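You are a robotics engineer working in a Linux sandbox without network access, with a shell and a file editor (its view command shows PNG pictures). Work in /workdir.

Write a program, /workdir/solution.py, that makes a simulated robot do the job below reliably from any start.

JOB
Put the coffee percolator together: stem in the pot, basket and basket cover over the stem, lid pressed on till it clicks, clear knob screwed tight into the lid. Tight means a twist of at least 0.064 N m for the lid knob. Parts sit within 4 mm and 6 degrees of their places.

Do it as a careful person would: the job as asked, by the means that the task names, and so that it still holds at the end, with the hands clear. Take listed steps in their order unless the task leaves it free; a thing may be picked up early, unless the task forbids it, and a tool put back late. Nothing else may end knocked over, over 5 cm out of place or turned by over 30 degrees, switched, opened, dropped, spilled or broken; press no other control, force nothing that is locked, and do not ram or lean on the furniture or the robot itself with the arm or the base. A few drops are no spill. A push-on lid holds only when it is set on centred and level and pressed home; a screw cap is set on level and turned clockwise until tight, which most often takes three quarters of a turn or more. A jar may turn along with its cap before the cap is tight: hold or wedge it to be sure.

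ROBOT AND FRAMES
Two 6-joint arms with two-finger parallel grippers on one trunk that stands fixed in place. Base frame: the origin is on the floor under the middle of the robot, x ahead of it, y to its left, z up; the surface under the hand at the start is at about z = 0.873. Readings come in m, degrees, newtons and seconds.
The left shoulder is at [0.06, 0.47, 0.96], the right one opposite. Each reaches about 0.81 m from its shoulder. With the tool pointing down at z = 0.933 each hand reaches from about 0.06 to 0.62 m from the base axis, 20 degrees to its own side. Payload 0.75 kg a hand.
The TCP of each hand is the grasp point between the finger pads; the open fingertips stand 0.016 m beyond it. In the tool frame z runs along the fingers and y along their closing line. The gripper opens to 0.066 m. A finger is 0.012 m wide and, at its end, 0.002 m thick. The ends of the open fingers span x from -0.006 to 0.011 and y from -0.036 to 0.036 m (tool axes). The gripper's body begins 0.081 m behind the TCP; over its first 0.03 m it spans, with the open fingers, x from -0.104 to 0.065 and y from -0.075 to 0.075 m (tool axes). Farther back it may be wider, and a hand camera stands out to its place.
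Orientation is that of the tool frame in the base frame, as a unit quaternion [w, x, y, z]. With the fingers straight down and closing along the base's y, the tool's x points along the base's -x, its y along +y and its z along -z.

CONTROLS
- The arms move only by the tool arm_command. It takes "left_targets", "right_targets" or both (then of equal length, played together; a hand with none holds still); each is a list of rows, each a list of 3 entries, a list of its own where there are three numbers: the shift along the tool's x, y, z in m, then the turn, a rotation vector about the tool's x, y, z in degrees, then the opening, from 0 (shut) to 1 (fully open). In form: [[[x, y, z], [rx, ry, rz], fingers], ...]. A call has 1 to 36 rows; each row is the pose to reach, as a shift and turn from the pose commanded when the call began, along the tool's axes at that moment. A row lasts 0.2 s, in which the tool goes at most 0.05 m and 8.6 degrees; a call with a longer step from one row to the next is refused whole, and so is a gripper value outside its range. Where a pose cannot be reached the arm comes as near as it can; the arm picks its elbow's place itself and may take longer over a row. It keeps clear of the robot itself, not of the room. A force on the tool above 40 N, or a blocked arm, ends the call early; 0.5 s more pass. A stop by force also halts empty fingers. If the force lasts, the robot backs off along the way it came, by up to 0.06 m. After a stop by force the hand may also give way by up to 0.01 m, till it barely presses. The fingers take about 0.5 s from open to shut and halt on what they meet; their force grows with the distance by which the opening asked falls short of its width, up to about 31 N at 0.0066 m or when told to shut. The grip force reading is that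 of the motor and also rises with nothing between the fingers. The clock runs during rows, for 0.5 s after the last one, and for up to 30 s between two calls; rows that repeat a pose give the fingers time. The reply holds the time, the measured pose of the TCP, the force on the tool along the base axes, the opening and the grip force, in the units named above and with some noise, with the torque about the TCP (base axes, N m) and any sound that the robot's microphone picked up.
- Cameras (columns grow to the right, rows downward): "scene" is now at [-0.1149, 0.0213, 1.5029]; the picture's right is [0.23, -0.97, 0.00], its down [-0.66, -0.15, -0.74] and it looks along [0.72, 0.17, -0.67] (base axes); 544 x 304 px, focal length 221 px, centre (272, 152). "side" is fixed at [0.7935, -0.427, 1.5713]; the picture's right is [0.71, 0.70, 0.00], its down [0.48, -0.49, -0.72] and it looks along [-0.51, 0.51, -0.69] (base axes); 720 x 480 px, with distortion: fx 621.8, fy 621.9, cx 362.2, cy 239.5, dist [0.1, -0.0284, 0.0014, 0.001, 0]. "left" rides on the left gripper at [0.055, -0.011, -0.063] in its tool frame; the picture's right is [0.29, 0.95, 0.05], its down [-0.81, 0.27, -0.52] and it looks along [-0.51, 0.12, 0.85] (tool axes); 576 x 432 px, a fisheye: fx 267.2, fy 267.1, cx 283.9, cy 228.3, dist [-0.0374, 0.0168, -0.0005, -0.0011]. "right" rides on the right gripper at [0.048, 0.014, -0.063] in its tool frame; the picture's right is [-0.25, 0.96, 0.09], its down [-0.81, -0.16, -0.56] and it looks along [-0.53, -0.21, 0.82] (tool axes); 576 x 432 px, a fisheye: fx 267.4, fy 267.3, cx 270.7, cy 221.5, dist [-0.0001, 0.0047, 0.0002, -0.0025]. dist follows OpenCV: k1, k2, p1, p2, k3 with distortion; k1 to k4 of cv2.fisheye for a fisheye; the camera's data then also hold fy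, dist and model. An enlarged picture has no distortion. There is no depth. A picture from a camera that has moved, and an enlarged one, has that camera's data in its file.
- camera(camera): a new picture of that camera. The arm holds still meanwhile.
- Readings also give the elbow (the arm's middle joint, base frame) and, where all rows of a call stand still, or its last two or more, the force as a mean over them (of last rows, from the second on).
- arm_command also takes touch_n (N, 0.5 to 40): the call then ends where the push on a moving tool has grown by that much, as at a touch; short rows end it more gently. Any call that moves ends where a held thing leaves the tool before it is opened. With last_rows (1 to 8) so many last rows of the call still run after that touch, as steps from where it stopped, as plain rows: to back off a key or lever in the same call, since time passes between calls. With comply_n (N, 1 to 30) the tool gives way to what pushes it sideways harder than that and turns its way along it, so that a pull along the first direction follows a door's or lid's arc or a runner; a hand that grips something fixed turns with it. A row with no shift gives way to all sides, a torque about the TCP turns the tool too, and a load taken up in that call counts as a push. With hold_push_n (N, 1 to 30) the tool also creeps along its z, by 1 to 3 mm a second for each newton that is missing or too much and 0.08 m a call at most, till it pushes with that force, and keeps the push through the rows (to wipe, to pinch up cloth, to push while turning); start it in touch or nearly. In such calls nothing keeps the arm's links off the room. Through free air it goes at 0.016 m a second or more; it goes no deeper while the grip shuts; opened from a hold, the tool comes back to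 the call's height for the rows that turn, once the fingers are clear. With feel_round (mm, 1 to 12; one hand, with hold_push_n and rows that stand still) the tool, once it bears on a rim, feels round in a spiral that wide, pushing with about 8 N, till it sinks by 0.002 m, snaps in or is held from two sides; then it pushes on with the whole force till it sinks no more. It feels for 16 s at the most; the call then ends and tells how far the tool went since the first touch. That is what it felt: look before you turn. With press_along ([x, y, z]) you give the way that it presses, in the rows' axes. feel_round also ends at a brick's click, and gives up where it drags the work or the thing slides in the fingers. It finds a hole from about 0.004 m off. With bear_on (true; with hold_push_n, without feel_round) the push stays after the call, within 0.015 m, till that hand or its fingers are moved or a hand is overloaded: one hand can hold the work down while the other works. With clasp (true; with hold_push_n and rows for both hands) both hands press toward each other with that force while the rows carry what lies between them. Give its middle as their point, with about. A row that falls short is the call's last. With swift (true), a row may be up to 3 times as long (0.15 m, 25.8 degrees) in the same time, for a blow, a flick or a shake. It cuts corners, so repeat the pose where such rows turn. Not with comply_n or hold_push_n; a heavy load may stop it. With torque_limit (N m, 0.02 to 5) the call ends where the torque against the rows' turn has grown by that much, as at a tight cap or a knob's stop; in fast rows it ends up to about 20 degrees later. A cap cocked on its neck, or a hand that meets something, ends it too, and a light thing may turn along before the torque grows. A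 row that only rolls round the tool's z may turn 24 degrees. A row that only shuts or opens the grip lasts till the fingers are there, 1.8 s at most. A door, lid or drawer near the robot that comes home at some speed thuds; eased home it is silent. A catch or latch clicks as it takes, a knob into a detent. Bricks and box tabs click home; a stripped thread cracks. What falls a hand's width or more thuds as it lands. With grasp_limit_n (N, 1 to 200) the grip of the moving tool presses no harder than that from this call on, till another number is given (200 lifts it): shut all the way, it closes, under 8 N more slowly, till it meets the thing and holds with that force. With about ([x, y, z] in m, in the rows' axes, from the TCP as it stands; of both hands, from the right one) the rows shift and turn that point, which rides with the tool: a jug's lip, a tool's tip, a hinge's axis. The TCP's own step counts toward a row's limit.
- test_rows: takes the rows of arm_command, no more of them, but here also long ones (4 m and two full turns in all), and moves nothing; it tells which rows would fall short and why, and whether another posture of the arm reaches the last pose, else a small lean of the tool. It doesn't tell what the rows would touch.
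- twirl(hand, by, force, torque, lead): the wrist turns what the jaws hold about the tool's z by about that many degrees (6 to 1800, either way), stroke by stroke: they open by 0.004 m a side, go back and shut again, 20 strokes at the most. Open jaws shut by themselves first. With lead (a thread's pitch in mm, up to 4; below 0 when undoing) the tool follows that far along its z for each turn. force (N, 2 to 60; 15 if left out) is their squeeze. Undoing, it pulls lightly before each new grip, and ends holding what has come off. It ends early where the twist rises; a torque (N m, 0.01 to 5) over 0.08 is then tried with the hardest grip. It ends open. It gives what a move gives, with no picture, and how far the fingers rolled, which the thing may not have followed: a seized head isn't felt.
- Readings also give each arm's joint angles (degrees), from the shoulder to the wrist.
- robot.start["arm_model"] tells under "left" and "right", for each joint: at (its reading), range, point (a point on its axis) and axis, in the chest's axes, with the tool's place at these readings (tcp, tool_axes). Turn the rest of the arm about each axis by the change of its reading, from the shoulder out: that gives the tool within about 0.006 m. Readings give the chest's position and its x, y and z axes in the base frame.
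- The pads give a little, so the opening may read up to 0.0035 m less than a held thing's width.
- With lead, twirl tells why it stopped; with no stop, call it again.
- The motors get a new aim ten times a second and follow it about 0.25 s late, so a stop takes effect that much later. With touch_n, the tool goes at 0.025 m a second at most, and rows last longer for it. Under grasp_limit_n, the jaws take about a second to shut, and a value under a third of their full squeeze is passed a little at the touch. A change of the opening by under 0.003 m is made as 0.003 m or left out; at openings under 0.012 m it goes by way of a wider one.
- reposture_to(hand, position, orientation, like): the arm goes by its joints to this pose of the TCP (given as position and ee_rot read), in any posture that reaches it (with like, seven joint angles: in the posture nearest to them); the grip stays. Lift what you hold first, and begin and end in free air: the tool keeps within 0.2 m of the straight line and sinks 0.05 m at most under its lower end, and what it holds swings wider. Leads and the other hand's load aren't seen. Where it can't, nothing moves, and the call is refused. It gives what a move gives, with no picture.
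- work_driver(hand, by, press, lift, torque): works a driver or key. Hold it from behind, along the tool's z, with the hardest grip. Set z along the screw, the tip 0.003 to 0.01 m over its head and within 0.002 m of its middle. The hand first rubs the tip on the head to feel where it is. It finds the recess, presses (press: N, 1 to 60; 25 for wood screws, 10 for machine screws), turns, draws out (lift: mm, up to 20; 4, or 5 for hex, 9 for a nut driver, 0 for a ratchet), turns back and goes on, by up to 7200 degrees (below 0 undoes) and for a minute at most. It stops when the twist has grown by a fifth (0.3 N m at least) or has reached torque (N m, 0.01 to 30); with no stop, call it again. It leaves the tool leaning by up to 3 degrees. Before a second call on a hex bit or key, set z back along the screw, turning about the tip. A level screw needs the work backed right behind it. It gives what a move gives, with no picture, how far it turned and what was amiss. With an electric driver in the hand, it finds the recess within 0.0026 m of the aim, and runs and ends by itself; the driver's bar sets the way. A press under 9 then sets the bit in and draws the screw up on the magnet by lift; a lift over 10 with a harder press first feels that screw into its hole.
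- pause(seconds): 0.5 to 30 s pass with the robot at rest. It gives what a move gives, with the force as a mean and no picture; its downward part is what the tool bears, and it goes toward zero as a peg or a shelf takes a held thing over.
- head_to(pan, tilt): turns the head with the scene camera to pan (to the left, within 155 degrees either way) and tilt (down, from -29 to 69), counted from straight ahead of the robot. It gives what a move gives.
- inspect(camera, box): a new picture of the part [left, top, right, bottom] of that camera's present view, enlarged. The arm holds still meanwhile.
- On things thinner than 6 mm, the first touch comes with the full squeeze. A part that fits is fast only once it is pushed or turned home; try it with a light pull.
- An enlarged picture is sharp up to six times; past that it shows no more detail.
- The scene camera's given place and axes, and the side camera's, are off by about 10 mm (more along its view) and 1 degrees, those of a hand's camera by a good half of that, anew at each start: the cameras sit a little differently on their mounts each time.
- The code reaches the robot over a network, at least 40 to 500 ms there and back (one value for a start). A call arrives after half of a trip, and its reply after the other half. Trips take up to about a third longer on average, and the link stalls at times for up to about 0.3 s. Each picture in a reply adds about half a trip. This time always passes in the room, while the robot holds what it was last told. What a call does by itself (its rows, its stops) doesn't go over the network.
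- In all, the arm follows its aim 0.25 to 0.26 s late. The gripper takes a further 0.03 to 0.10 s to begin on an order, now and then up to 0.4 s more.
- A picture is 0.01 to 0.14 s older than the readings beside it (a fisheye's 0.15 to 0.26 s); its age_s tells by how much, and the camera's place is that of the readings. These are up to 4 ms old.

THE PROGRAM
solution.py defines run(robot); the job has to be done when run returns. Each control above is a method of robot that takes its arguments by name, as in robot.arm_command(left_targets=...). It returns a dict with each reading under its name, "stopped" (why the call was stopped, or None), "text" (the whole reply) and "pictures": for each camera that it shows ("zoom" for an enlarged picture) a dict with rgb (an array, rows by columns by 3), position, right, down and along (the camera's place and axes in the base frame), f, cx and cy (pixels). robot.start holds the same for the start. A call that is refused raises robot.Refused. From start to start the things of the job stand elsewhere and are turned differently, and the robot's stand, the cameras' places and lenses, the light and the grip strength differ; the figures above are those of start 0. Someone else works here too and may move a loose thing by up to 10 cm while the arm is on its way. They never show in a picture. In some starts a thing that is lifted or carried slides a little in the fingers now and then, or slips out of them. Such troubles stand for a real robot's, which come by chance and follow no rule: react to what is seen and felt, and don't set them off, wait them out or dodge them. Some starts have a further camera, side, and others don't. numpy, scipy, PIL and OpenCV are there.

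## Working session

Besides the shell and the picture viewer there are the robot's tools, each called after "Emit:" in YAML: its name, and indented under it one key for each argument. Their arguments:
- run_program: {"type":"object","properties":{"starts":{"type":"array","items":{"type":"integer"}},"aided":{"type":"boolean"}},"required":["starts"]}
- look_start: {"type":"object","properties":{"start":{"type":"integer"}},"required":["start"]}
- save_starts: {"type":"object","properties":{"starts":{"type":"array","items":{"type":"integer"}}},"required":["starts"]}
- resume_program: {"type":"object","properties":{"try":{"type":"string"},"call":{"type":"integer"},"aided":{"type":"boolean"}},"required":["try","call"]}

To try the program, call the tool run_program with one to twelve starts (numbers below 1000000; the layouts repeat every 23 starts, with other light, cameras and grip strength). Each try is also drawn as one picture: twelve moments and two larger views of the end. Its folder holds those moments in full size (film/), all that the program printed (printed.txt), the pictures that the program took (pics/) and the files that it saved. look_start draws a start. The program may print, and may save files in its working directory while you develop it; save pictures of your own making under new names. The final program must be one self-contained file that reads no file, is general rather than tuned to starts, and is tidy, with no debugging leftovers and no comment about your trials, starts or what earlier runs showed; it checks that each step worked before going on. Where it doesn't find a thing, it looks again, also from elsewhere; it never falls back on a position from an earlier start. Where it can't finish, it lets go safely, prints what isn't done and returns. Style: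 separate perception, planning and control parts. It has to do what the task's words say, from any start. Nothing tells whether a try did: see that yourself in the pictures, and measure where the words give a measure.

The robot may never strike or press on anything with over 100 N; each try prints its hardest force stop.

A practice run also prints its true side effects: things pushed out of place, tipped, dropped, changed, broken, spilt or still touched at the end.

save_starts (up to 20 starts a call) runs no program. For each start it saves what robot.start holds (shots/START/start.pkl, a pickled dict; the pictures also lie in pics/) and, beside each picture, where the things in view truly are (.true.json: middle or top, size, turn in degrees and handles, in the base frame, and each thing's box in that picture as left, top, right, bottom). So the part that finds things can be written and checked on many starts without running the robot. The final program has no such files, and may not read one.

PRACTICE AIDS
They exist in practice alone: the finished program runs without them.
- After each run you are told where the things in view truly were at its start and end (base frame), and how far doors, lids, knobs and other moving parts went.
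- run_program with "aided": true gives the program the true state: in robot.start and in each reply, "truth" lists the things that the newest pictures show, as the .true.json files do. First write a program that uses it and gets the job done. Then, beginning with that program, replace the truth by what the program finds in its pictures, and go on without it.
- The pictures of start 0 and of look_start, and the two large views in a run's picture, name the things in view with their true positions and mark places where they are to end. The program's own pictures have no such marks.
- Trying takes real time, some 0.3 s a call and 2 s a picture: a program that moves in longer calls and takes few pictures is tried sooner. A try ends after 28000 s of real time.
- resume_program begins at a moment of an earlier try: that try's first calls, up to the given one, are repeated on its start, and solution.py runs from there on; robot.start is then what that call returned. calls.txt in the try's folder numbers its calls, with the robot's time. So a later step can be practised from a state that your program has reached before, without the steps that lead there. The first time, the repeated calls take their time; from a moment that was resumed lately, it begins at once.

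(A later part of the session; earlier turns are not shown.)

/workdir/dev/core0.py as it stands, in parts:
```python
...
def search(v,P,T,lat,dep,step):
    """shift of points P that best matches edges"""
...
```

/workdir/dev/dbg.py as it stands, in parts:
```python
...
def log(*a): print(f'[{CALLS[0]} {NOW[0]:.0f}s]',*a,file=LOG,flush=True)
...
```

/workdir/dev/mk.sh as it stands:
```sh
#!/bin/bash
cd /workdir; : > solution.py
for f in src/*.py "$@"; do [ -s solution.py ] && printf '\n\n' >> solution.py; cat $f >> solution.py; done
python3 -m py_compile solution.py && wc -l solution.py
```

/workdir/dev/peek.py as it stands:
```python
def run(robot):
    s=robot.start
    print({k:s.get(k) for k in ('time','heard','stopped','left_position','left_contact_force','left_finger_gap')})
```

```bash
cd /workdir && cp dev/peek.py solution.py && grep -n "sounds\|heard" src/*.py
```

```text
src/j_arm.py:31:        self.sounds = []
src/j_arm.py:45:        self.sounds += re.findall(r"[a-z]+", str(reply.get("heard") or ""))
src/l_skills.py:179:        """Whether the lid has been heard to click home, and not to pop off since."""
src/l_skills.py:180:        sounds = [sound for sound in self.arm.sounds if sound in ("snap", "click", "pop")]
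src/l_skills.py:181:        return bool(sounds) and sounds[-1] != "pop"
src/n_job.py:97:        """Whether a part in the pot sits right. That is heard of the lid, and felt of the knob as it is turned."""
```

Emit:
resume_program:
  try: "073_start257"
  call: 199

```text
start 257: the program ran to its end; ended at 375 s after 0 calls; force stops 0; side effects: perc knob is still touched; picture: runs/075_start257/film.png
truly, at the start (base frame, m): percolator pot middle [0.513, 0.063, 0.941], turned -94.0 degrees; percolator stem middle [0.324, 0.269, 0.945], turned 164.0 degrees; percolator basket middle [0.456, 0.29, 0.896], turned -93.0 degrees; basket cover middle [0.37, 0.173, 0.884], turned -68.0 degrees; percolator lid middle [0.382, -0.037, 0.89], turned 97.0 degrees; lid knob middle [0.307, 0.115, 0.888], turned -174.0 degrees; dial middle [0.609, 0.268, 0.922], turned to 0.0 degrees (shut 0.0, open 355.0); kitchen timer middle [0.609, 0.268, 0.891], turned -82.0 degrees; enamel mug middle [0.571, -0.268, 0.912], turned 158.0 degrees; enamel mug middle [0.638, -0.42, 0.912], turned -127.0 degrees; utensil drawer middle [0.434, 0.053, 0.744], slid to 0.0 (shut 0.0, open 0.36); salt shaker middle [0.694, 0.234, 0.915], turned -35.0 degrees
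truly, at the end (base frame, m): percolator pot middle [0.429, 0.196, 0.941], turned -95.0 degrees; percolator stem middle [0.43, 0.208, 0.949], turned 54.0 degrees; basket cover middle [0.43, 0.208, 0.991], turned 21.0 degrees; percolator lid middle [0.428, 0.208, 1.026], turned 118.0 degrees; lid knob middle [0.428, 0.208, 1.055], turned -153.0 degrees; dial middle [0.609, 0.268, 0.922], turned to 0.0 degrees (shut 0.0, open 355.0); kitchen timer middle [0.609, 0.268, 0.891], turned -82.0 degrees; salt shaker middle [0.694, 0.234, 0.915], turned -35.0 degrees; dish brush middle [0.641, 0.373, 0.893], turned 3.0 degrees; utensil drawer middle [0.434, 0.053, 0.744], slid to 0.0 (shut 0.0, open 0.36); cereal bowl middle [0.743, 0.123, 0.91], turned -119.0 degrees; tea bag middle [0.582, -0.113, 0.877]; enamel mug middle [0.571, -0.268, 0.912], turned 158.0 degrees; enamel mug middle [0.638, -0.42, 0.912], turned -127.0 degrees
truly, parts that move: dial turns from 0 (shut) to 355 (open) degrees: 0 at the start, 0 to 0 on the way, 0 at the end; utensil drawer slides from 0 (shut) to 360 (open) mm: 0 at the start, 0 to 0 on the way, 0 at the end
{'time': 375.1, 'heard': None, 'stopped': None, 'left_position': [0.429, 0.2048, 1.0675], 'left_contact_force': [8.2, -5.7, 2.8], 'left_finger_gap': 0.0294}
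```

Emit:
resume_program:
  try: "073_start257"
  call: 198

```text
start 257: the program ran to its end; ended at 374 s after 0 calls; force stops 0; side effects: perc knob is still touched; picture: runs/076_start257/film.png
truly, at the start (base frame, m): percolator pot middle [0.513, 0.063, 0.941], turned -94.0 degrees; percolator stem middle [0.324, 0.269, 0.945], turned 164.0 degrees; percolator basket middle [0.456, 0.29, 0.896], turned -93.0 degrees; basket cover middle [0.37, 0.173, 0.884], turned -68.0 degrees; percolator lid middle [0.382, -0.037, 0.89], turned 97.0 degrees; lid knob middle [0.307, 0.115, 0.888], turned -174.0 degrees; dial middle [0.609, 0.268, 0.922], turned to 0.0 degrees (shut 0.0, open 355.0); kitchen timer middle [0.609, 0.268, 0.891], turned -82.0 degrees; enamel mug middle [0.571, -0.268, 0.912], turned 158.0 degrees; enamel mug middle [0.638, -0.42, 0.912], turned -127.0 degrees; utensil drawer middle [0.434, 0.053, 0.744], slid to 0.0 (shut 0.0, open 0.36); salt shaker middle [0.694, 0.234, 0.915], turned -35.0 degrees
truly, at the end (base frame, m): percolator pot middle [0.429, 0.196, 0.941], turned -95.0 degrees; percolator stem middle [0.43, 0.208, 0.949], turned 54.0 degrees; basket cover middle [0.43, 0.208, 0.991], turned 21.0 degrees; percolator lid middle [0.429, 0.209, 1.032], turned 118.0 degrees; lid knob middle [0.428, 0.209, 1.061], turned -153.0 degrees; dial middle [0.609, 0.268, 0.922], turned to 0.0 degrees (shut 0.0, open 355.0); kitchen timer middle [0.609, 0.268, 0.891], turned -82.0 degrees; salt shaker middle [0.694, 0.234, 0.915], turned -35.0 degrees; dish brush middle [0.641, 0.373, 0.893], turned 3.0 degrees; utensil drawer middle [0.434, 0.053, 0.744], slid to 0.0 (shut 0.0, open 0.36); cereal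 bowl middle [0.743, 0.123, 0.91], turned -119.0 degrees; tea bag middle [0.582, -0.113, 0.877]; enamel mug middle [0.571, -0.268, 0.912], turned 158.0 degrees; enamel mug middle [0.638, -0.42, 0.912], turned -127.0 degrees
truly, parts that move: dial turns from 0 (shut) to 355 (open) degrees: 0 at the start, 0 to 0 on the way, 0 at the end; utensil drawer slides from 0 (shut) to 360 (open) mm: 0 at the start, 0 to 0 on the way, 0 at the end
{'time': 373.8, 'heard': None, 'stopped': None, 'left_position': [0.4291, 0.2058, 1.0733], 'left_contact_force': [-5.9, 4.4, -4.1], 'left_finger_gap': 0.0294}
```

```bash
cd /workdir && cat src/j_arm.py; sed -n 140,186p runs/073_start257/calls.txt | tr '\n' ';'
```

```text
# ---------------------------------------------------------------------------
# Control: one arm
# ---------------------------------------------------------------------------

SAG = np.array([0, 0.165, 0.147, 1.05, 1.0, 0]) * DEG
FRICTION = np.array([0.27, 0.22, 0.35, 0.17, 0.13, 0.3]) * DEG
FRICTION_PER_LOAD = np.array([0, 0.07, 0, 0, 0, 0]) * DEG
COMPLIANCE = np.array([0.29, 0.29, 0.29, 1.15, 1.15, 1.15]) * DEG
SCATTER_ONWARD = np.array([0.08, 0.10, 0.13, 0.15, 0.15, 0.15]) * DEG
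SCATTER_BACK = np.array([0.12, 0.22, 0.33, 0.17, 0.17, 0.17]) * DEG


class Trouble(Exception):
    """A step did not go as it should."""


class Missing(Trouble):
    """A part is not where it was believed to be."""

    def __init__(self, name):
        super().__init__(f"the {name} is not where it was expected")
        self.name = name


class Arm:
    """Moves one arm in the calibrated frame, allowing for the sag and friction of its joints."""

    def __init__(self, robot, side, calibration):
        self.robot, self.side, self.calibration = robot, side, calibration
        self.chain = calibration.chains[side]
        self.sounds = []
        self.read(robot.start)
        self.opening = self.gap
        self.sense, self.friction = np.zeros(6), FRICTION.copy()
        self.resync()

    def read(self, reply):
        self.reply = reply
        q = np.array(reply[self.side + "_joint angles"])[JOINTS] * DEG
        place = self.chain.forward(q).p
        J = self.chain.jacobian(q, place)[:3]
        miss = reply[self.side + "_position"] - place
        self.q = q + J.T @ np.linalg.solve(J @ J.T + 0.04 * np.eye(3), miss)
        self.gap = reply[self.side + "_finger_gap"]
        self.sounds += re.findall(r"[a-z]+", str(reply.get("heard") or ""))

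    def resync(self):
        """Guesses the motors' aim afresh, after the robot has changed it by itself."""
        self.aim, self.unsure = self.q + self.lag(self.q, 0), np.ones(6, bool)

    def lag(self, q, sense):
        load = self.chain.gravity(q)
        return sense * (self.friction + FRICTION_PER_LOAD * abs(load)) - SAG * load

    @property
    def tool(self):
        return self.calibration.tool(self.side, self.q)

    def joints_for(self, tool):
        q = self.chain.inverse(tool)
        if q is None:
            raise Trouble(f"the {self.side} arm cannot reach {np.round(tool.p, 3)}")
        return q - self.calibration.offsets(self.side)

    def send(self, aims):
        """Plays rows through these aims of the motors."""
        base = self.chain.forward(self.aim).inverse()
        poses = [base @ self.chain.forward(aim) for aim in aims]
        fingers = float(np.clip(self.opening / FULL_GAP, 0, 1))
        rows = [[pose.p.tolist(), (turn_vector(pose.R) / DEG).tolist(), fingers] for pose in poses]
        self.read(self.robot.arm_command(**{self.side + "_targets": rows}))
        self.aim = aims[-1]
        if self.reply["stopped"]:
            self.resync()
            raise Trouble(f"the {self.side} arm was stopped: {self.reply['stopped']}")

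    def rows_between(self, a, b, pace):
        step = self.chain.forward(a).step_to(self.chain.forward(b))
        share = max(norm(step[:3]) / pace, norm(step[3:]) / (7 * DEG), abs(b - a).max() / (8 * DEG))
        if share <= 1:
            return [b]
        marks = np.linspace(a, b, int(np.ceil(1.1 * share)) + 1)
        return [row for p, q in zip(marks, marks[1:]) for row in self.rows_between(p, q, 1.2 * pace)]

    def follow(self, path, pace=0.025, free=True):
        """Goes through a path of joint angles, by at most pace a row."""
        start, last, aims = self.q, self.q, [self.aim]
        for q in path:
            moving = abs(q - last) > 0.04 * DEG
            self.sense = np.where(moving, np.sign(q - last), self.sense)
            last = np.where(moving, q, last)
            aim = np.where(moving, q + self.lag(q, self.sense), aims[-1])
            aims += self.rows_between(aims[-1], aim, pace)
        aims = aims[1:] + aims[-1:]
        for first in range(0, len(aims), 36):
            self.send(aims[first:first + 36])
        if free:
            self.learn_lag(last != start, abs(self.q - start) > 0.3 * DEG)

    def learn_lag(self, driven, moved):
        """Takes in how far the driven joints came to rest behind their aim."""
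        surplus = driven * (self.aim - self.q - self.lag(self.q, self.sense))
        lesson = 0.25 * surplus * ~self.unsure
        self.aim = self.aim - np.where(self.unsure, surplus, lesson)
        self.friction = np.clip(self.friction + self.sense * lesson, FRICTION - 0.25 * DEG,
                                FRICTION + 0.25 * DEG)
        self.unsure &= ~moved

    def line(self, goal, pace=0.02, free=True):
        """Takes the tool straight to a pose."""
        self.follow([self.joints_for(pose) for pose in poses_between(self.tool, goal)], pace, free)

    def miss(self, goal, point):
        """Shift of a point of the tool, and turn, that are left to the goal."""
        return np.r_[goal.to_world(point) - self.tool.to_world(point), self.tool.step_to(goal)[3:]]

    def nudge(self, goal, point, across, height, free=True):
        """One small move toward the goal, by those joints that promise the least error."""
        weights = 1 / np.r_[across, across, height, [1.2 * DEG] * 3]
        miss = self.miss(goal, point) * weights
        J = self.chain.jacobian(self.q + self.calibration.offsets(self.side), self.tool.to_world(point))
        J *= weights[:, None]
        options = []
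        for used in lattice(*[[0, 1]] * 6)[1:]:
            A = J * used
            step = np.linalg.solve(A.T @ A + np.eye(6) / (3 * DEG) ** 2, A.T @ miss)
            scatter = np.where(step * self.sense > 0, SCATTER_ONWARD, SCATTER_BACK)
            left = norm(miss - A @ step)
            options.append((left > 0.75 * norm(miss), left ** 2 + ((A * scatter) ** 2).sum(), step))
        self.follow([self.q + min(options, key=lambda option: option[:2])[2]], 3 * MM, free)

    def settle(self, goal, point, across, height, tries=8):
        """Corrects till a point of the tool is where the goal has it; returns what is left."""
        for _ in range(tries):
            miss = self.miss(goal, point)
            if norm(miss[:2]) < across and abs(miss[2]) < height and norm(miss[3:]) < 2 * DEG:
                break
            self.nudge(goal, point, across, height)
        return self.miss(goal, point)[:3]

    def grip(self, opening):
        self.opening = opening
        self.send([self.aim] * 3)

    def shut(self):
        for _ in range(2):
            self.grip(0)

    def pushing(self, q, point, force):
        """The aim at which the arm, held up at q, pushes straight down on a point with that force."""
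        lever = self.chain.jacobian(q + self.calibration.offsets(self.side), point)[2]
        return q + self.lag(q, 0) - COMPLIANCE * lever * force

    def twist(self):
        """The torque about the vertical that the tool feels."""
        return self.reply[self.side + "_wrist_torque"][2]
140 278.8 s arm_command;141 280.3 s arm_command;142 282.3 s arm_command;143 282.5 s inspect;144 290.2 s arm_command;145 290.4 s inspect;146 292.0 s arm_command;147 293.4 s arm_command;148 294.9 s arm_command;149 296.1 s arm_command;150 298.2 s arm_command;151 298.3 s inspect;152 304.2 s arm_command;153 304.4 s inspect;154 304.9 s inspect;155 307.7 s arm_command;156 307.9 s inspect;157 310.8 s arm_command;158 312.6 s arm_command;159 314.6 s arm_command;160 315.6 s arm_command;161 317.3 s arm_command;162 318.4 s arm_command;163 319.4 s arm_command;164 320.5 s arm_command;165 322.9 s arm_command;166 324.4 s arm_command;167 325.8 s arm_command;168 327.3 s arm_command;169 328.7 s arm_command;170 330.2 s arm_command;171 331.7 s arm_command;172 334.2 s arm_command;173 339.0 s arm_command;174 339.1 s inspect;175 340.9 s arm_command;176 342.7 s arm_command;177 343.8 s arm_command;178 344.9 s arm_command;179 346.9 s arm_command;180 348.4 s arm_command;181 349.6 s arm_command;182 351.5 s arm_command;183 351.6 s inspect;184 357.8 s arm_command;185 357.9 s inspect;186 358.4 s inspect;
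```

Emit:
resume_program:
  try: "073_start257"
  call: 196

```text
start 257: the program ran to its end; ended at 371 s after 0 calls; force stops 0; side effects: perc knob is still touched; picture: runs/077_start257/film.png
truly, at the start (base frame, m): percolator pot middle [0.513, 0.063, 0.941], turned -94.0 degrees; percolator stem middle [0.324, 0.269, 0.945], turned 164.0 degrees; percolator basket middle [0.456, 0.29, 0.896], turned -93.0 degrees; basket cover middle [0.37, 0.173, 0.884], turned -68.0 degrees; percolator lid middle [0.382, -0.037, 0.89], turned 97.0 degrees; lid knob middle [0.307, 0.115, 0.888], turned -174.0 degrees; dial middle [0.609, 0.268, 0.922], turned to 0.0 degrees (shut 0.0, open 355.0); kitchen timer middle [0.609, 0.268, 0.891], turned -82.0 degrees; enamel mug middle [0.571, -0.268, 0.912], turned 158.0 degrees; enamel mug middle [0.638, -0.42, 0.912], turned -127.0 degrees; utensil drawer middle [0.434, 0.053, 0.744], slid to 0.0 (shut 0.0, open 0.36); salt shaker middle [0.694, 0.234, 0.915], turned -35.0 degrees
truly, at the end (base frame, m): percolator pot middle [0.429, 0.196, 0.941], turned -95.0 degrees; percolator stem middle [0.431, 0.208, 0.949], turned 54.0 degrees; percolator basket middle [0.431, 0.208, 0.963], turned 136.0 degrees; basket cover middle [0.431, 0.208, 0.991], turned 20.0 degrees; percolator lid middle [0.43, 0.208, 1.02], turned 118.0 degrees; lid knob middle [0.43, 0.208, 1.049], turned -153.0 degrees; dial middle [0.609, 0.268, 0.922], turned to 0.0 degrees (shut 0.0, open 355.0); kitchen timer middle [0.609, 0.268, 0.891], turned -82.0 degrees; salt shaker middle [0.694, 0.234, 0.915], turned -35.0 degrees; pepper shaker middle [0.684, 0.318, 0.915], turned -87.0 degrees; dish brush middle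 [0.641, 0.373, 0.893], turned 3.0 degrees; utensil drawer middle [0.434, 0.053, 0.744], slid to 0.0 (shut 0.0, open 0.36); cereal bowl middle [0.743, 0.123, 0.91], turned -119.0 degrees; tea bag middle [0.582, -0.113, 0.877]; enamel mug middle [0.571, -0.268, 0.912], turned 158.0 degrees; enamel mug middle [0.638, -0.42, 0.912], turned -127.0 degrees
truly, parts that move: dial turns from 0 (shut) to 355 (open) degrees: 0 at the start, 0 to 0 on the way, 0 at the end; utensil drawer slides from 0 (shut) to 360 (open) mm: 0 at the start, 0 to 0 on the way, 0 at the end
{'time': 371.1, 'heard': None, 'stopped': None, 'left_position': [0.4304, 0.2048, 1.0618], 'left_contact_force': [7.6, -5.1, 2.6], 'left_finger_gap': 0.0294}
```

Emit:
resume_program:
  try: "073_start257"
  call: 195

```text
start 257: the program ran to its end; ended at 370 s after 0 calls; force stops 0; side effects: perc knob is still touched; picture: runs/078_start257/film.png
truly, at the start (base frame, m): percolator pot middle [0.513, 0.063, 0.941], turned -94.0 degrees; percolator stem middle [0.324, 0.269, 0.945], turned 164.0 degrees; percolator basket middle [0.456, 0.29, 0.896], turned -93.0 degrees; basket cover middle [0.37, 0.173, 0.884], turned -68.0 degrees; percolator lid middle [0.382, -0.037, 0.89], turned 97.0 degrees; lid knob middle [0.307, 0.115, 0.888], turned -174.0 degrees; dial middle [0.609, 0.268, 0.922], turned to 0.0 degrees (shut 0.0, open 355.0); kitchen timer middle [0.609, 0.268, 0.891], turned -82.0 degrees; enamel mug middle [0.571, -0.268, 0.912], turned 158.0 degrees; enamel mug middle [0.638, -0.42, 0.912], turned -127.0 degrees; utensil drawer middle [0.434, 0.053, 0.744], slid to 0.0 (shut 0.0, open 0.36); salt shaker middle [0.694, 0.234, 0.915], turned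 -35.0 degrees
truly, at the end (base frame, m): percolator pot middle [0.43, 0.196, 0.941], turned -95.0 degrees; percolator stem middle [0.431, 0.208, 0.949], turned 54.0 degrees; percolator basket middle [0.431, 0.208, 0.963], turned 136.0 degrees; basket cover middle [0.431, 0.208, 0.991], turned 20.0 degrees; percolator lid middle [0.43, 0.208, 1.026], turned 118.0 degrees; lid knob middle [0.43, 0.208, 1.054], turned -153.0 degrees; dial middle [0.609, 0.268, 0.922], turned to 0.0 degrees (shut 0.0, open 355.0); kitchen timer middle [0.609, 0.268, 0.891], turned -82.0 degrees; salt shaker middle [0.694, 0.234, 0.915], turned -35.0 degrees; pepper shaker middle [0.684, 0.318, 0.915], turned -87.0 degrees; dish brush middle [0.641, 0.373, 0.893], turned 3.0 degrees; utensil drawer middle [0.434, 0.053, 0.744], slid to 0.0 (shut 0.0, open 0.36); cereal bowl middle [0.743, 0.123, 0.91], turned -119.0 degrees; tea bag middle [0.582, -0.113, 0.877]; enamel mug middle [0.571, -0.268, 0.912], turned 158.0 degrees; enamel mug middle [0.638, -0.42, 0.912], turned -127.0 degrees
truly, parts that move: dial turns from 0 (shut) to 355 (open) degrees: 0 at the start, 0 to 0 on the way, 0 at the end; utensil drawer slides from 0 (shut) to 360 (open) mm: 0 at the start, 0 to 0 on the way, 0 at the end
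{'time': 369.8, 'heard': None, 'stopped': None, 'left_position': [0.4306, 0.2052, 1.0672], 'left_contact_force': [8.1, -5.8, 2.9], 'left_finger_gap': 0.0294}
```

```bash
cd /workdir && ls runs/073_start257/pics | grep png | tr '\n' ' ' ; sed -n 95,140p runs/073_start257/calls.txt | tr '\n' ';'; cat runs/073_start257/printed.txt
```

```text
000_left.png 000_right.png 000_scene.png 000_side.png 004_scene.png 005_zoom.png 006_zoom.png 007_zoom.png 008_zoom.png 011_zoom.png 013_zoom.png 016_zoom.png 017_zoom.png 018_zoom.png 021_zoom.png 022_zoom.png 023_zoom.png 027_zoom.png 028_zoom.png 031_zoom.png 033_zoom.png 034_zoom.png 037_zoom.png 039_zoom.png 040_zoom.png 043_zoom.png 044_zoom.png 045_zoom.png 046_zoom.png 049_zoom.png 052_zoom.png 053_zoom.png 054_zoom.png 055_zoom.png 058_zoom.png 064_zoom.png 067_zoom.png 074_zoom.png 077_zoom.png 078_zoom.png 080_zoom.png 097_zoom.png 098_zoom.png 101_zoom.png 107_zoom.png 110_zoom.png 111_zoom.png 112_zoom.png 114_zoom.png 126_zoom.png 127_zoom.png 131_zoom.png 140_zoom.png 143_zoom.png 144_zoom.png 145_zoom.png 147_zoom.png 155_zoom.png 156_zoom.png 158_zoom.png 169_zoom.png 172_zoom.png 178_zoom.png 180_zoom.png 181_zoom.png 184_zoom.png 203_zoom.png 213_zoom.png 215_zoom.png 216_zoom.png 217_zoom.png 244_zoom.png 253_zoom.png 255_zoom.png 256_zoom.png 258_zoom.png 259_zoom.png 260_zoom.png 261_zoom.png 262_zoom.png 263_zoom.png 264_zoom.png 265_zoom.png 266_zoom.png 267_zoom.png 268_zoom.png 269_zoom.png 270_zoom.png 271_zoom.png 272_zoom.png 273_zoom.png 274_zoom.png 275_zoom.png 276_zoom.png 277_zoom.png 278_zoom.png 279_zoom.png 280_zoom.png 281_zoom.png 283_zoom.png 284_zoom.png 285_zoom.png 287_zoom.png 291_zoom.png 95 195.1 s arm_command;96 196.5 s arm_command;97 197.6 s arm_command;98 198.7 s arm_command;99 199.8 s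 arm_command;100 202.8 s arm_command;101 206.3 s arm_command;102 207.6 s arm_command;103 210.7 s arm_command;104 210.8 s inspect;105 211.4 s inspect;106 220.5 s arm_command;107 222.8 s arm_command;108 222.9 s inspect;109 224.6 s arm_command;110 226.0 s arm_command;111 227.1 s arm_command;112 228.6 s arm_command;113 229.6 s arm_command;114 231.1 s arm_command;115 232.3 s arm_command;116 234.2 s arm_command;117 234.3 s inspect;118 240.8 s arm_command;119 241.0 s inspect;120 241.6 s inspect;121 242.0 s inspect;122 244.4 s arm_command;123 244.5 s inspect;124 246.1 s arm_command;125 247.4 s arm_command;126 249.3 s arm_command;127 251.5 s arm_command;128 253.5 s arm_command;129 256.5 s arm_command;130 256.6 s inspect;131 257.3 s inspect;132 263.8 s arm_command;133 264.0 s inspect;134 265.9 s arm_command;135 268.3 s arm_command;136 269.8 s arm_command;137 271.0 s arm_command;138 273.1 s arm_command;139 277.4 s arm_command;140 278.8 s arm_command;Not done: the knob is not fitted; the knob is not screwed tight; the pot cannot be found
```

Emit:
resume_program:
  try: "073_start257"
  call: 193

```text
start 257: the program ran to its end; ended at 368 s after 0 calls; force stops 0; side effects: perc knob is still touched; picture: runs/079_start257/film.png
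truly, at the start (base frame, m): percolator pot middle [0.513, 0.063, 0.941], turned -94.0 degrees; percolator stem middle [0.324, 0.269, 0.945], turned 164.0 degrees; percolator basket middle [0.456, 0.29, 0.896], turned -93.0 degrees; basket cover middle [0.37, 0.173, 0.884], turned -68.0 degrees; percolator lid middle [0.382, -0.037, 0.89], turned 97.0 degrees; lid knob middle [0.307, 0.115, 0.888], turned -174.0 degrees; dial middle [0.609, 0.268, 0.922], turned to 0.0 degrees (shut 0.0, open 355.0); kitchen timer middle [0.609, 0.268, 0.891], turned -82.0 degrees; enamel mug middle [0.571, -0.268, 0.912], turned 158.0 degrees; enamel mug middle [0.638, -0.42, 0.912], turned -127.0 degrees; utensil drawer middle [0.434, 0.053, 0.744], slid to 0.0 (shut 0.0, open 0.36); salt shaker middle [0.694, 0.234, 0.915], turned -35.0 degrees
truly, at the end (base frame, m): percolator pot middle [0.43, 0.196, 0.941], turned -95.0 degrees; percolator stem middle [0.431, 0.208, 0.949], turned 54.0 degrees; percolator basket middle [0.431, 0.208, 0.963], turned 136.0 degrees; basket cover middle [0.431, 0.208, 0.991], turned 20.0 degrees; percolator lid middle [0.43, 0.208, 1.032], turned 118.0 degrees; lid knob middle [0.43, 0.208, 1.061], turned -153.0 degrees; dial middle [0.609, 0.268, 0.922], turned to 0.0 degrees (shut 0.0, open 355.0); kitchen timer middle [0.609, 0.268, 0.891], turned -82.0 degrees; salt shaker middle [0.694, 0.234, 0.915], turned -35.0 degrees; pepper shaker middle [0.684, 0.318, 0.915], turned -87.0 degrees; dish brush middle [0.641, 0.373, 0.893], turned 3.0 degrees; utensil drawer middle [0.434, 0.053, 0.744], slid to 0.0 (shut 0.0, open 0.36); cereal bowl middle [0.743, 0.123, 0.91], turned -119.0 degrees; tea bag middle [0.582, -0.113, 0.877];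 enamel mug middle [0.571, -0.268, 0.912], turned 158.0 degrees; enamel mug middle [0.638, -0.42, 0.912], turned -127.0 degrees
truly, parts that move: dial turns from 0 (shut) to 355 (open) degrees: 0 at the start, 0 to 0 on the way, 0 at the end; utensil drawer slides from 0 (shut) to 360 (open) mm: 0 at the start, 0 to 0 on the way, 0 at the end
{'time': 367.7, 'heard': None, 'stopped': None, 'left_position': [0.4305, 0.2051, 1.0738], 'left_contact_force': [-6.1, 4.3, -4.1], 'left_finger_gap': 0.0294}
```

```bash
cd /workdir && grep -n "def fitting" -A32 src/*.py | cut -d- -f3- ; grep -n "def seat" -B1 -A10 src/*.py | cut -d- -f3- | head -60; grep -n "SEATS\|DROPS\|^GRIPS" -A3 src/*.py | head -40; cat dev/dbg.py
```

```text
src/i_plans.py:160:    def fitting(self, name, held):
        """Cost, yaw, and height over its seat at which a held part is best let go."""
        world, options = self.world, []
        least, most = np.multiply(GRIPS[name][2:], DEG)
        if not least - 8 * DEG < np.arctan2(-held.pose.axis[0], -held.pose.axis[2]) < most + 8 * DEG:
            return np.inf, 0, 0
        for drop in (0, 0.007, 0.014) if name == "basket" else (0,):
            frame = Pose(world.seat(name).p + UP * drop)
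            rise = hover_height(world) + 0.005 - frame.p[2]
            costs = self.approach_costs(held, frame, rise, opening_for(world, name) - 0.007, world.assembly())
            options.append((costs.min() + 80 * drop, YAWS[costs.argmin()], drop))
        return min(options)

    def grip(self, name, spot=None):
        """The cost of taking a part to a spot, or else into the pot, and the grip for it, if there is one."""
        world, best = self.world, (np.inf, None)
        for detour, axes in rightings(world, name)[:1 if spot is None else None]:
            for cost, held in sorted(holds(world, name), key=lambda hold: hold[0]):
                cost += detour
                if cost < best[0]:
                    picks = self.standing_costs(name, held, grip_frame(world, name, axes))
                    cost += picks.min()
                if cost < best[0] and spot is None:
                    cost += self.fitting(name, held)[0]
                elif cost < best[0]:
                    cost += self.standing_costs(name, held, Pose(spot)).min()
                if cost < best[0]:
                    best = (cost, (held, YAWS[picks.argmin()], axes))
        return best

    def gets_at(self, name):
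        """Whether the arm can take a part where it is."""
        return any(self.standing_costs(name, held, grip_frame(self.world, name)).min() < 5

src/f_world.py:56:    def seat(self, name):
        return self.poses["pot"].shifted(UP * self.length(SEATS[name]))

    def assembly(self):
        return ["pot", *self.fitted]

    def landmark(self, name):
        """The part by which to find that one, and how high it sits: a lid hides most of its pot."""
        return ("lid", self.length(SEATS["lid"])) if name == "pot" and "lid" in self.fitted else (name, 0.0)

    def loose(self):


src/l_skills.py:197:    def seated(self, name):
        """Looks at a part that has been set in, notes where it is, and tells whether it sits right."""
        world = self.world
        self.check_place("pot")
        seat, shape = world.seat(name), world.shape(name)
        sighting = self.sight(name, 0.008, seat)[1]
        if not sighting:
            raise Missing(name)
        off = point_at_height(sighting, shape.height, seat.p[2] + shape.height) - UP * shape.height - seat.p
        high = sighting.at(shape.pivot)[2] - seat.p[2] - shape.pivot
        right = (norm(off[:2]) < 4 * MM and angle_between(sighting.pose.axis, UP) < 5 * DEG
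src/f_world.py:7:SEATS = {"pot": 0.0, "stem": 3.5, "basket": 67.2, "cover": 107.3, "lid": 127.2, "knob": 157.5}
src/f_world.py-8-# Tilts (degrees) at which the parts come to rest after a fall, and from which they can be stood up again.
src/f_world.py-9-FALLEN = {"stem": [104.5], "basket": [90], "cover": [180], "lid": [180], "knob": [50, 90, 128, 180]}
src/f_world.py-10-# Tilts at which a part is sought that may lean on something.
--
src/f_world.py:57:        return self.poses["pot"].shifted(UP * self.length(SEATS[name]))
src/f_world.py-58-
src/f_world.py-59-    def assembly(self):
src/f_world.py-60-        return ["pot", *self.fitted]
--
src/f_world.py:64:        return ("lid", self.length(SEATS["lid"])) if name == "pot" and "lid" in self.fitted else (name, 0.0)
src/f_world.py-65-
src/f_world.py-66-    def loose(self):
src/f_world.py-67-        return [name for name in self.poses if name not in self.assembly()]
--
src/i_plans.py:6:GRIPS = {"pot": (119, 2.7, -50, 60), "stem": (118, 7.7, 0, 55), "basket": (28, 13.5, -30, 40),
src/i_plans.py-7-         "cover": (10.5, 15.4, -40, 45), "lid": (23, 36.3, -40, 40), "knob": (9, 30.1, -50, 50)}
src/i_plans.py-8-RIM_RADIUS = 48.5
src/i_plans.py-9-# An upturned part is pinched by its skirt: the radius of that, and how deep the fingertips go into it (mm).
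import pickle,os,time
NAMES={'percolator pot':'pot','percolator stem':'stem','percolator basket':'basket','basket cover':'cover','percolator lid':'lid','lid knob':'knob'}
np.set_printoptions(precision=1,suppress=True,linewidth=200)
NP=[0]; LOG=open('log.txt','w'); CALLS=[0]; NOW=[0]
def log(*a): print(f'[{CALLS[0]} {NOW[0]:.0f}s]',*a,file=LOG,flush=True)
def snap(v,bodies,screens,tag):
    k=min(1.5,1400/v.rgb.shape[1]); im=cv2.resize(np.ascontiguousarray(v.rgb[...,::-1]),None,fx=k,fy=k,interpolation=cv2.INTER_CUBIC)
    for b in bodies:
        P,T,_=v.open_outline(b,screens)
        if len(P)==0: continue
        u,n=v.trace(P,T); w=v.match(u,n,1.2)[1]; u=(u+.5)*k-.5
        for i,x in enumerate(u): cv2.circle(im,tuple(np.rint(x*16).astype(int)),12,(0,0,255) if w[i]<0.4 else (0,255,255),-1,cv2.LINE_AA,4)
    NP[0]+=1; cv2.imwrite(f'v{NP[0]:03d}_{tag}.jpg',im)
class Counting:
    def __init__(s,r): s._r=r
    def __getattr__(s,k):
        f=getattr(s._r,k)
        if k in('start','Refused'): return f
        def g(**a):
            CALLS[0]+=1; r=f(**a); NOW[0]=r.get('time',NOW[0])
            if r.get('heard') or r.get('stopped'): log('!!',r.get('heard'),r.get('stopped'))
            return r
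        return g
def keep(v,tag,**more):
    pickle.dump(dict(png=cv2.imencode('.png',v.rgb)[1],f=v.focal,c=v.centre+.5,p=v.pose.p,R=v.pose.R,**more),open(f'v{NP[0]:03d}_{tag}.pkl','wb'))
def flat(b): return ('block',b.planes) if isinstance(b,Block) else (nameof(b.shape),b.shape.scale,b.pose.p,b.pose.R)
def nameof(shape): return next(k for k in SHAPES if SHAPES[k].drawing[0] is shape.drawing[0])
_locate,_find=locate,find; DEPTH=[0]
def locate(view,guess,screens,reach,*a,**k):
    g=_locate(view,guess,screens,reach,*a,**k)
    if isinstance(guess.shape,Fingers): log('  fingers %.2f'%g.score)
    elif not DEPTH[0]:
        n=nameof(guess.shape); snap(view,[g],screens,n); keep(view,n,guess=flat(guess),screens=[flat(s) for s in screens],reach=reach); h=g.shape.pivot
        log(f'  v{NP[0]} {n} sc {g.score:.2f} sh {g.shown:.2f} lk {likeness(view,g,screens):.2f} r{reach/MM:.0f} d',(g.at(h)-guess.at(h))/MM,'tilt',g.pose.axis[:2]/DEG)
    return g
def find(view,shape,rests,middle,reach,screens,depth):
    DEPTH[0]+=1; g=_find(view,shape,rests,middle,reach,screens,depth); DEPTH[0]-=1; n=nameof(shape)
    if view.camera!='scene' or not g or n=='knob' or CALLS[0]>12: snap(view,[g] if g else [],screens,'find_'+n)
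    if view.camera!='scene' or not g or CALLS[0]>12: keep(view,'find_'+n,name=n,scale=shape.scale,middle=middle,reach=reach,screens=[flat(s) for s in screens])
    log(f'  v{NP[0]} find {n} {view.camera} rests {len(rests)}',g and f'lk {likeness(view,g,screens):.2f} {g.pose.p/MM} {g.pose.axis[2]:.2f}')
    return g
def trace(cls,*names):
    for n in names:
        def make(f,n=n):
            def g(s,*a,**k):
                log(n.upper(),getattr(getattr(s,'arm',None),'side',''),*[x if isinstance(x,(str,int,float)) else x/MM for x in a if isinstance(x,(str,int,np.ndarray)) and np.ndim(x)<2])
                try: return f(s,*a,**k)
                except Trouble as e:
                    if not getattr(e,'seen',0): e.seen=1; log('TROUBLE',e)
                    raise
            return g
        if hasattr(cls,n): setattr(cls,n,make(getattr(cls,n)))
def dump(job,tag):
    w=job.world; pickle.dump(dict(start={k:v for k,v in job.robot.start.items() if k!='pictures'},state=w.calibration.state[:32],cov=w.calibration.covariance,poses={k:(p.p,p.R) for k,p in w.poses.items()},fitted=w.fitted,handle=w.handle,top=w.worktop.__dict__,calls=CALLS[0],side=job.worker.arm.side,calibrated=[h.calibrated for h in(job.worker,job.helper)]),open(f'state_{tag}.pkl','wb'))
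```

```bash
cd /workdir && dev/mk.sh dev/dbg.py dev/t_full.py && python3 - <<'E'
import glob,re
rows=[]
for f in sorted(glob.glob('runs/0[4-7]*/log.txt')):
    cur=None; out=[]
    for l in open(f):
        m=re.search(r'SET_IN \w+ (\w+)',l)
        if m: cur=m[1]
        m=re.search(r'lower (\w+) miss \[(.*?)\] depth ([\d.]+)',l)
        if m and cur=='knob':
            v=[float(x) for x in m[2].split()]; out.append((m[1][0],v[2],round((v[0]**2+v[1]**2)**.5,1)))
        if cur=='knob' and '!!' in l: out.append(l.strip().split('!!')[1])
    if out: rows.append((f.split('/')[1],out))
import numpy as np
z=np.array([o[0][1] for n,o in rows if isinstance(o[0],tuple)])
print(len(z),np.percentile(z,[0,1,5,25,50,75,95,100]))
print(np.histogram(z,np.arange(-10,1,.5)))
for n,o in rows:
    if len(o)>1 or o[0][1]<-4.2: print(n,o)
E
```

```text
2717 solution.py
98 [-7.3   -5.457 -2.415 -1.475 -0.9   -0.4    0.1    0.4  ]
(array([ 0,  0,  0,  0,  0,  1,  0,  0,  0,  1,  0,  0,  1,  0,  1,  8, 12,
       16, 26, 26,  6]), array([-10. ,  -9.5,  -9. ,  -8.5,  -8. ,  -7.5,  -7. ,  -6.5,  -6. ,
        -5.5,  -5. ,  -4.5,  -4. ,  -3.5,  -3. ,  -2.5,  -2. ,  -1.5,
        -1. ,  -0.5,   0. ,   0.5]))
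056_start181 [('F', -5.4, 2.4), ('F', -4.1, 2.4), ('F', -5.7, 2.8), ('F', -5.6, 3.4), ('F', -5.7, 3.3), ('F', -5.6, 2.8), ('T', -0.9, 1.9)]
068_start227 [('F', -7.3, 5.9), ('F', -8.1, 2.8), ('F', -8.1, 4.1), ('F', -8.0, 3.1), ('F', -8.2, 2.3), ('F', -8.1, 2.9), ('T', -1.1, 0.1)]
```

Emit:
run_program:
  starts: [257]

```text
start 257: the program ran to its end; ended at 480 s after 263 calls; force stops 0; side effects: none; picture: runs/080_start257/film.png
truly, at the start (base frame, m): percolator pot middle [0.513, 0.063, 0.941], turned -94.0 degrees; percolator stem middle [0.324, 0.269, 0.945], turned 164.0 degrees; percolator basket middle [0.456, 0.29, 0.896], turned -93.0 degrees; basket cover middle [0.37, 0.173, 0.884], turned -68.0 degrees; percolator lid middle [0.382, -0.037, 0.89], turned 97.0 degrees; lid knob middle [0.307, 0.115, 0.888], turned -174.0 degrees; dial middle [0.609, 0.268, 0.922], turned to 0.0 degrees (shut 0.0, open 355.0); kitchen timer middle [0.609, 0.268, 0.891], turned -82.0 degrees; enamel mug middle [0.571, -0.268, 0.912], turned 158.0 degrees; enamel mug middle [0.638, -0.42, 0.912], turned -127.0 degrees; utensil drawer middle [0.434, 0.053, 0.744], slid to 0.0 (shut 0.0, open 0.36); salt shaker middle [0.694, 0.234, 0.915], turned -35.0 degrees
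truly, at the end (base frame, m): percolator pot middle [0.423, 0.198, 0.941], turned -115.0 degrees; percolator stem middle [0.429, 0.209, 0.949], turned 41.0 degrees; percolator basket middle [0.429, 0.208, 0.963], turned 115.0 degrees; basket cover middle [0.429, 0.208, 0.991], turned 10.0 degrees; percolator lid middle [0.428, 0.209, 1.017], turned 96.0 degrees; lid knob middle [0.428, 0.209, 1.041], turned -76.0 degrees; enamel mug middle [0.571, -0.268, 0.912], turned 158.0 degrees; dial middle [0.609, 0.268, 0.922], turned to 0.0 degrees (shut 0.0, open 355.0); kitchen timer middle [0.609, 0.268, 0.891], turned -82.0 degrees; enamel mug middle [0.638, -0.42, 0.912], turned -127.0 degrees
truly, parts that move: dial turns from 0 (shut) to 355 (open) degrees: 0 at the start, 0 to 0 on the way, 0 at the end; utensil drawer slides from 0 (shut) to 360 (open) mm: 0 at the start, 0 to 0 on the way, 0 at the end
```

```bash
cd /workdir && dev/mk.sh && md5sum solution.py && awk '/SET_IN left lid/{f=1} f' runs/080_start257/log.txt | cut -c1-190; echo; awk '/SET_IN left knob/{f=1} f' runs/056_start181/log.txt | cut -c1-160 | head -40
```

```text
2625 solution.py
fb227601170350278e55d1951856c7a0  solution.py
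[154 295s] SET_IN left lid
[156 301s]   v49 pot sc 0.87 sh 0.41 lk 1.32 r15 d [ 0.1 -0.2 -0.1] tilt [-0. -0.]
[156 301s]   aim [  0.    0.  134.2] potz 0.2
[157 301s]   v50 lid sc 0.86 sh 0.85 lk 1.46 r8 d [-0.3 -0.3 -0.4] tilt [0. 0.]
[159 305s]   v51 lid sc 0.83 sh 0.85 lk 1.45 r8 d [0.  0.5 0. ] tilt [ 0.5 -0.1]
[164 312s]   settle [ 0.8  0.5 -0.1]
[171 320s]   settle [ 0.7 -0.2  0.2]
[172 323s]   lower True miss [-2.2  2.3 -1.4] depth 7.7 q [34.   3.6 91.   4.2 63.1 -6.7]
[172 323s] PRESS_HOME left
[176 329s] !! snap None
[177 330s] LET_GO left
[179 334s] TAKE left knob
[181 339s]   v52 knob sc 0.82 sh 1.00 lk 0.37 r15 d [-0.2  0.5 -0.6] tilt [-0.3  0.3]
[182 341s]   settle [-1.2 -0.3 -0.1]
[187 348s]   settle [-1.2 -0.7 -0.2]
[189 351s]   took gap 29.4 pitch 0 q [55.  19.1 94.8  1.2 63.8  5.2]
[191 352s]   v53 knob sc 0.73 sh 0.87 lk 0.68 r8 d [ 0.5 -0.4  1.9] tilt [ 0.7 -0.5]
[191 352s] SET_IN left knob
[193 358s]   v54 lid sc 0.86 sh 0.95 lk 1.52 r15 d [ 0.1 -0.7 -0.1] tilt [ 0.1 -0.1]
[194 358s]   v55 lid sc 0.84 sh 0.95 lk 1.51 r5 d [-0.   0.   0.1] tilt [-0.   0.1]
[194 358s]   aim [ -0.    0.1 159.5] potz 0.1
[195 358s]   v56 knob sc 0.71 sh 0.85 lk 0.39 r8 d [0.1 0.1 0.3] tilt [ 0.2 -0.3]
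[198 365s]   settle [ 0.9  0.4 -0.7]
[201 369s]   settle [-0.1 -0.3  0.3]
[204 374s]   lower True miss [-0.6  0.4 -2.5] depth 2.9 q [35.3 16.6 68.   0.8 91.5  5.3]
[204 374s] LET_GO left
[208 386s]   v57 lid sc 0.77 sh 0.97 lk 1.38 r10 d [ 1.8 -0.4  0. ] tilt [0.2 0.1]
[209 388s]   settle [ 0.5 -0.2 -1.2]
[211 391s] TURN_KNOB left 9
[230 415s]   twists False 16 [5, 11, 10, 8, 10, 13, 12, 10, 11, 11, 11, 6, 10, 11, 10, 10]
[234 435s]   v58 lid sc 0.76 sh 0.93 lk 1.34 r10 d [-0.5  0.1 -0.1] tilt [ 0.1 -0.1]
[238 440s]   settle [ 0.1 -0.   0.3]
[240 443s] TURN_KNOB left 9
[259 468s]   twists True 32 [6, 10, 10, 9, 9, 6, 5, 9, 12, 6, 9, 9, 8, 13, 23, 24]
[263 480s] END

[269 538s] SET_IN left knob
[271 545s]   v71 lid sc 0.87 sh 0.94 lk 1.54 r15 d [-0.8 -0.8  0.4] tilt [-0.1 -0.1]
[272 545s]   v72 lid sc 0.86 sh 0.87 lk 1.55 r5 d [-0.2  0.2  0.2] tilt [-0.1 -0.1]
[272 545s]   aim [ -0.2   0.1 155.1] potz 0.6
[273 545s]   v73 knob sc 0.69 sh 0.90 lk 0.00 r8 d [-0.5  0.8 -1.9] tilt [-0.5 -0.4]
[277 552s]   settle [ 0.1  1.  -0.3]
[280 556s]   settle [-0.4 -0.2  0.8]
[281 558s]   lower False miss [-1.7  1.7 -5.4] depth 2.9 q [ 24.9   0.7 102.5  38.9  40.6 -57.3]
[283 562s]   settle [-0.6 -0.3  1. ]
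[284 563s]   settle [ 0.2 -0.1  0.8]
[287 567s]   lower False miss [-2.4  0.3 -4.1] depth 2.9 q [ 24.6   0.7 102.7  39.3  40.5 -57.5]
[289 570s]   settle [-0.8  0.4 -0.7]
[296 578s]   settle [0.5 0.9 0.7]
[297 580s]   lower False miss [-2.1  1.8 -5.7] depth 2.9 q [ 25.    0.5 102.6  38.6  40.5 -56.8]
[305 591s]   settle [ 0.7 -0.2  0.4]
[307 594s]   settle [-0.2  0.1  0.6]
[308 595s]   lower False miss [-2.8  2.  -5.6] depth 2.9 q [ 25.1   0.8 102.3  38.9  40.1 -56.9]
[311 600s]   settle [ 0.4  0.6 -1. ]
[314 604s]   settle [ 0.3 -0.4  0.5]
[315 605s]   lower False miss [-1.7  2.8 -5.7] depth 2.9 q [ 24.9   1.  102.1  39.   40.7 -57.1]
[318 610s]   settle [0.1 0.4 0.8]
[319 612s]   settle [-0.4  0.2 -0.9]
[320 613s]   lower False miss [-2.1  1.9 -5.6] depth 2.9 q [ 24.6   0.8 102.3  39.1  41.1 -57.2]
[321 615s] TROUBLE the knob does not go down to its seat
[321 615s] RECOVER 
[321 615s] PUT_ASIDE 
[321 615s] SET_DOWN left [444.  -12.  869.8]
[324 624s]   v74 knob sc 0.71 sh 0.92 lk 0.85 r8 d [-1.9 -0.1 -2.4] tilt [ 0.7 -0.8]
[325 627s] LET_GO left
[328 631s]   v75 knob sc 0.76 sh 1.00 lk 0.67 r15 d [-0.1  0.1  1.5] tilt [0.6 0.2]
[328 631s] TAKE left knob
[330 635s]   v76 knob sc 0.79 sh 1.00 lk 0.25 r15 d [-0.6 -0.1 -0.5] tilt [ 0.2 -0.4]
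[331 637s]   settle [-0.7 -0.5 -0. ]
[335 643s]   settle [ 0.3 -0.1 -0.7]
[337 646s]   took gap 27.9 pitch 25 q [ 56.2  41.9  60.9 -14.6  52.1  31.3]
[339 648s]   v77 knob sc 0.73 sh 0.85 lk 0.97 r8 d [-0.3 -0.3  1. ] tilt [ 0.3 -1.1]
[339 648s] SET_IN left knob
[341 654s]   v78 lid sc 0.91 sh 0.83 lk 1.61 r15 d [-4.6  6.8  0.7] tilt [-0.2 -0.3]
[343 656s]   v79 lid sc 0.90 sh 0.88 lk 1.59 r15 d [0.1 0.1 0.2] tilt [-0.3 -0.3]
[344 656s]   v80 lid sc 0.89 sh 0.82 lk 1.60 r5 d [-0.2 -0.   0.4] tilt [-0.2 -0.3]
```

```bash
cd /workdir && cat > solution.py <<'E'
def run(robot):
    K=('time','heard','stopped','left_position','left_contact_force','left_finger_gap')
    print({k:robot.start.get(k) for k in K})
    r=robot.arm_command(left_targets=[[[0,0,-z],[0,0,0],0] for z in (0.009,0.018,0.018)])
    print({k:r.get(k) for k in K})
E
```

```text
(no output)
```

Emit:
resume_program:
  try: "073_start257"
  call: 192

```text
start 257: the program ran to its end; ended at 368 s after 1 calls; force stops 0; side effects: perc knob is still touched; picture: runs/081_start257/film.png
truly, at the start (base frame, m): percolator pot middle [0.513, 0.063, 0.941], turned -94.0 degrees; percolator stem middle [0.324, 0.269, 0.945], turned 164.0 degrees; percolator basket middle [0.456, 0.29, 0.896], turned -93.0 degrees; basket cover middle [0.37, 0.173, 0.884], turned -68.0 degrees; percolator lid middle [0.382, -0.037, 0.89], turned 97.0 degrees; lid knob middle [0.307, 0.115, 0.888], turned -174.0 degrees; dial middle [0.609, 0.268, 0.922], turned to 0.0 degrees (shut 0.0, open 355.0); kitchen timer middle [0.609, 0.268, 0.891], turned -82.0 degrees; enamel mug middle [0.571, -0.268, 0.912], turned 158.0 degrees; enamel mug middle [0.638, -0.42, 0.912], turned -127.0 degrees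; utensil drawer middle [0.434, 0.053, 0.744], slid to 0.0 (shut 0.0, open 0.36); salt shaker middle [0.694, 0.234, 0.915], turned -35.0 degrees
truly, at the end (base frame, m): percolator pot middle [0.428, 0.197, 0.941], turned -94.0 degrees; percolator stem middle [0.429, 0.21, 0.949], turned 55.0 degrees; percolator basket middle [0.429, 0.21, 0.963], turned 136.0 degrees; basket cover middle [0.429, 0.21, 0.991], turned 21.0 degrees; percolator lid middle [0.427, 0.211, 1.033], turned 118.0 degrees; lid knob middle [0.427, 0.211, 1.062], turned -153.0 degrees; dial middle [0.609, 0.268, 0.922], turned to 0.0 degrees (shut 0.0, open 355.0); kitchen timer middle [0.609, 0.268, 0.891], turned -82.0 degrees; salt shaker middle [0.694, 0.234, 0.915], turned -35.0 degrees; pepper shaker middle [0.684, 0.318, 0.915], turned -87.0 degrees; dish brush middle [0.641, 0.373, 0.893], turned 3.0 degrees; utensil drawer middle [0.434, 0.053, 0.744], slid to 0.0 (shut 0.0, open 0.36); cereal bowl middle [0.743, 0.123, 0.91], turned -119.0 degrees; tea bag middle [0.582, -0.113, 0.877]; enamel mug middle [0.571, -0.268, 0.912], turned 158.0 degrees; enamel mug middle [0.638, -0.42, 0.912], turned -127.0 degrees
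truly, parts that move: dial turns from 0 (shut) to 355 (open) degrees: 0 at the start, 0 to 0 on the way, 0 at the end; utensil drawer slides from 0 (shut) to 360 (open) mm: 0 at the start, 0 to 0 on the way, 0 at the end
{'time': 366.4, 'heard': 'pop', 'stopped': None, 'left_position': [0.4306, 0.2049, 1.0606], 'left_contact_force': [7.0, -4.4, 7.4], 'left_finger_gap': 0.0294}
{'time': 367.7, 'heard': None, 'stopped': None, 'left_position': [0.4274, 0.2073, 1.0744], 'left_contact_force': [-4.5, 2.8, -3.8], 'left_finger_gap': 0.0294}
```

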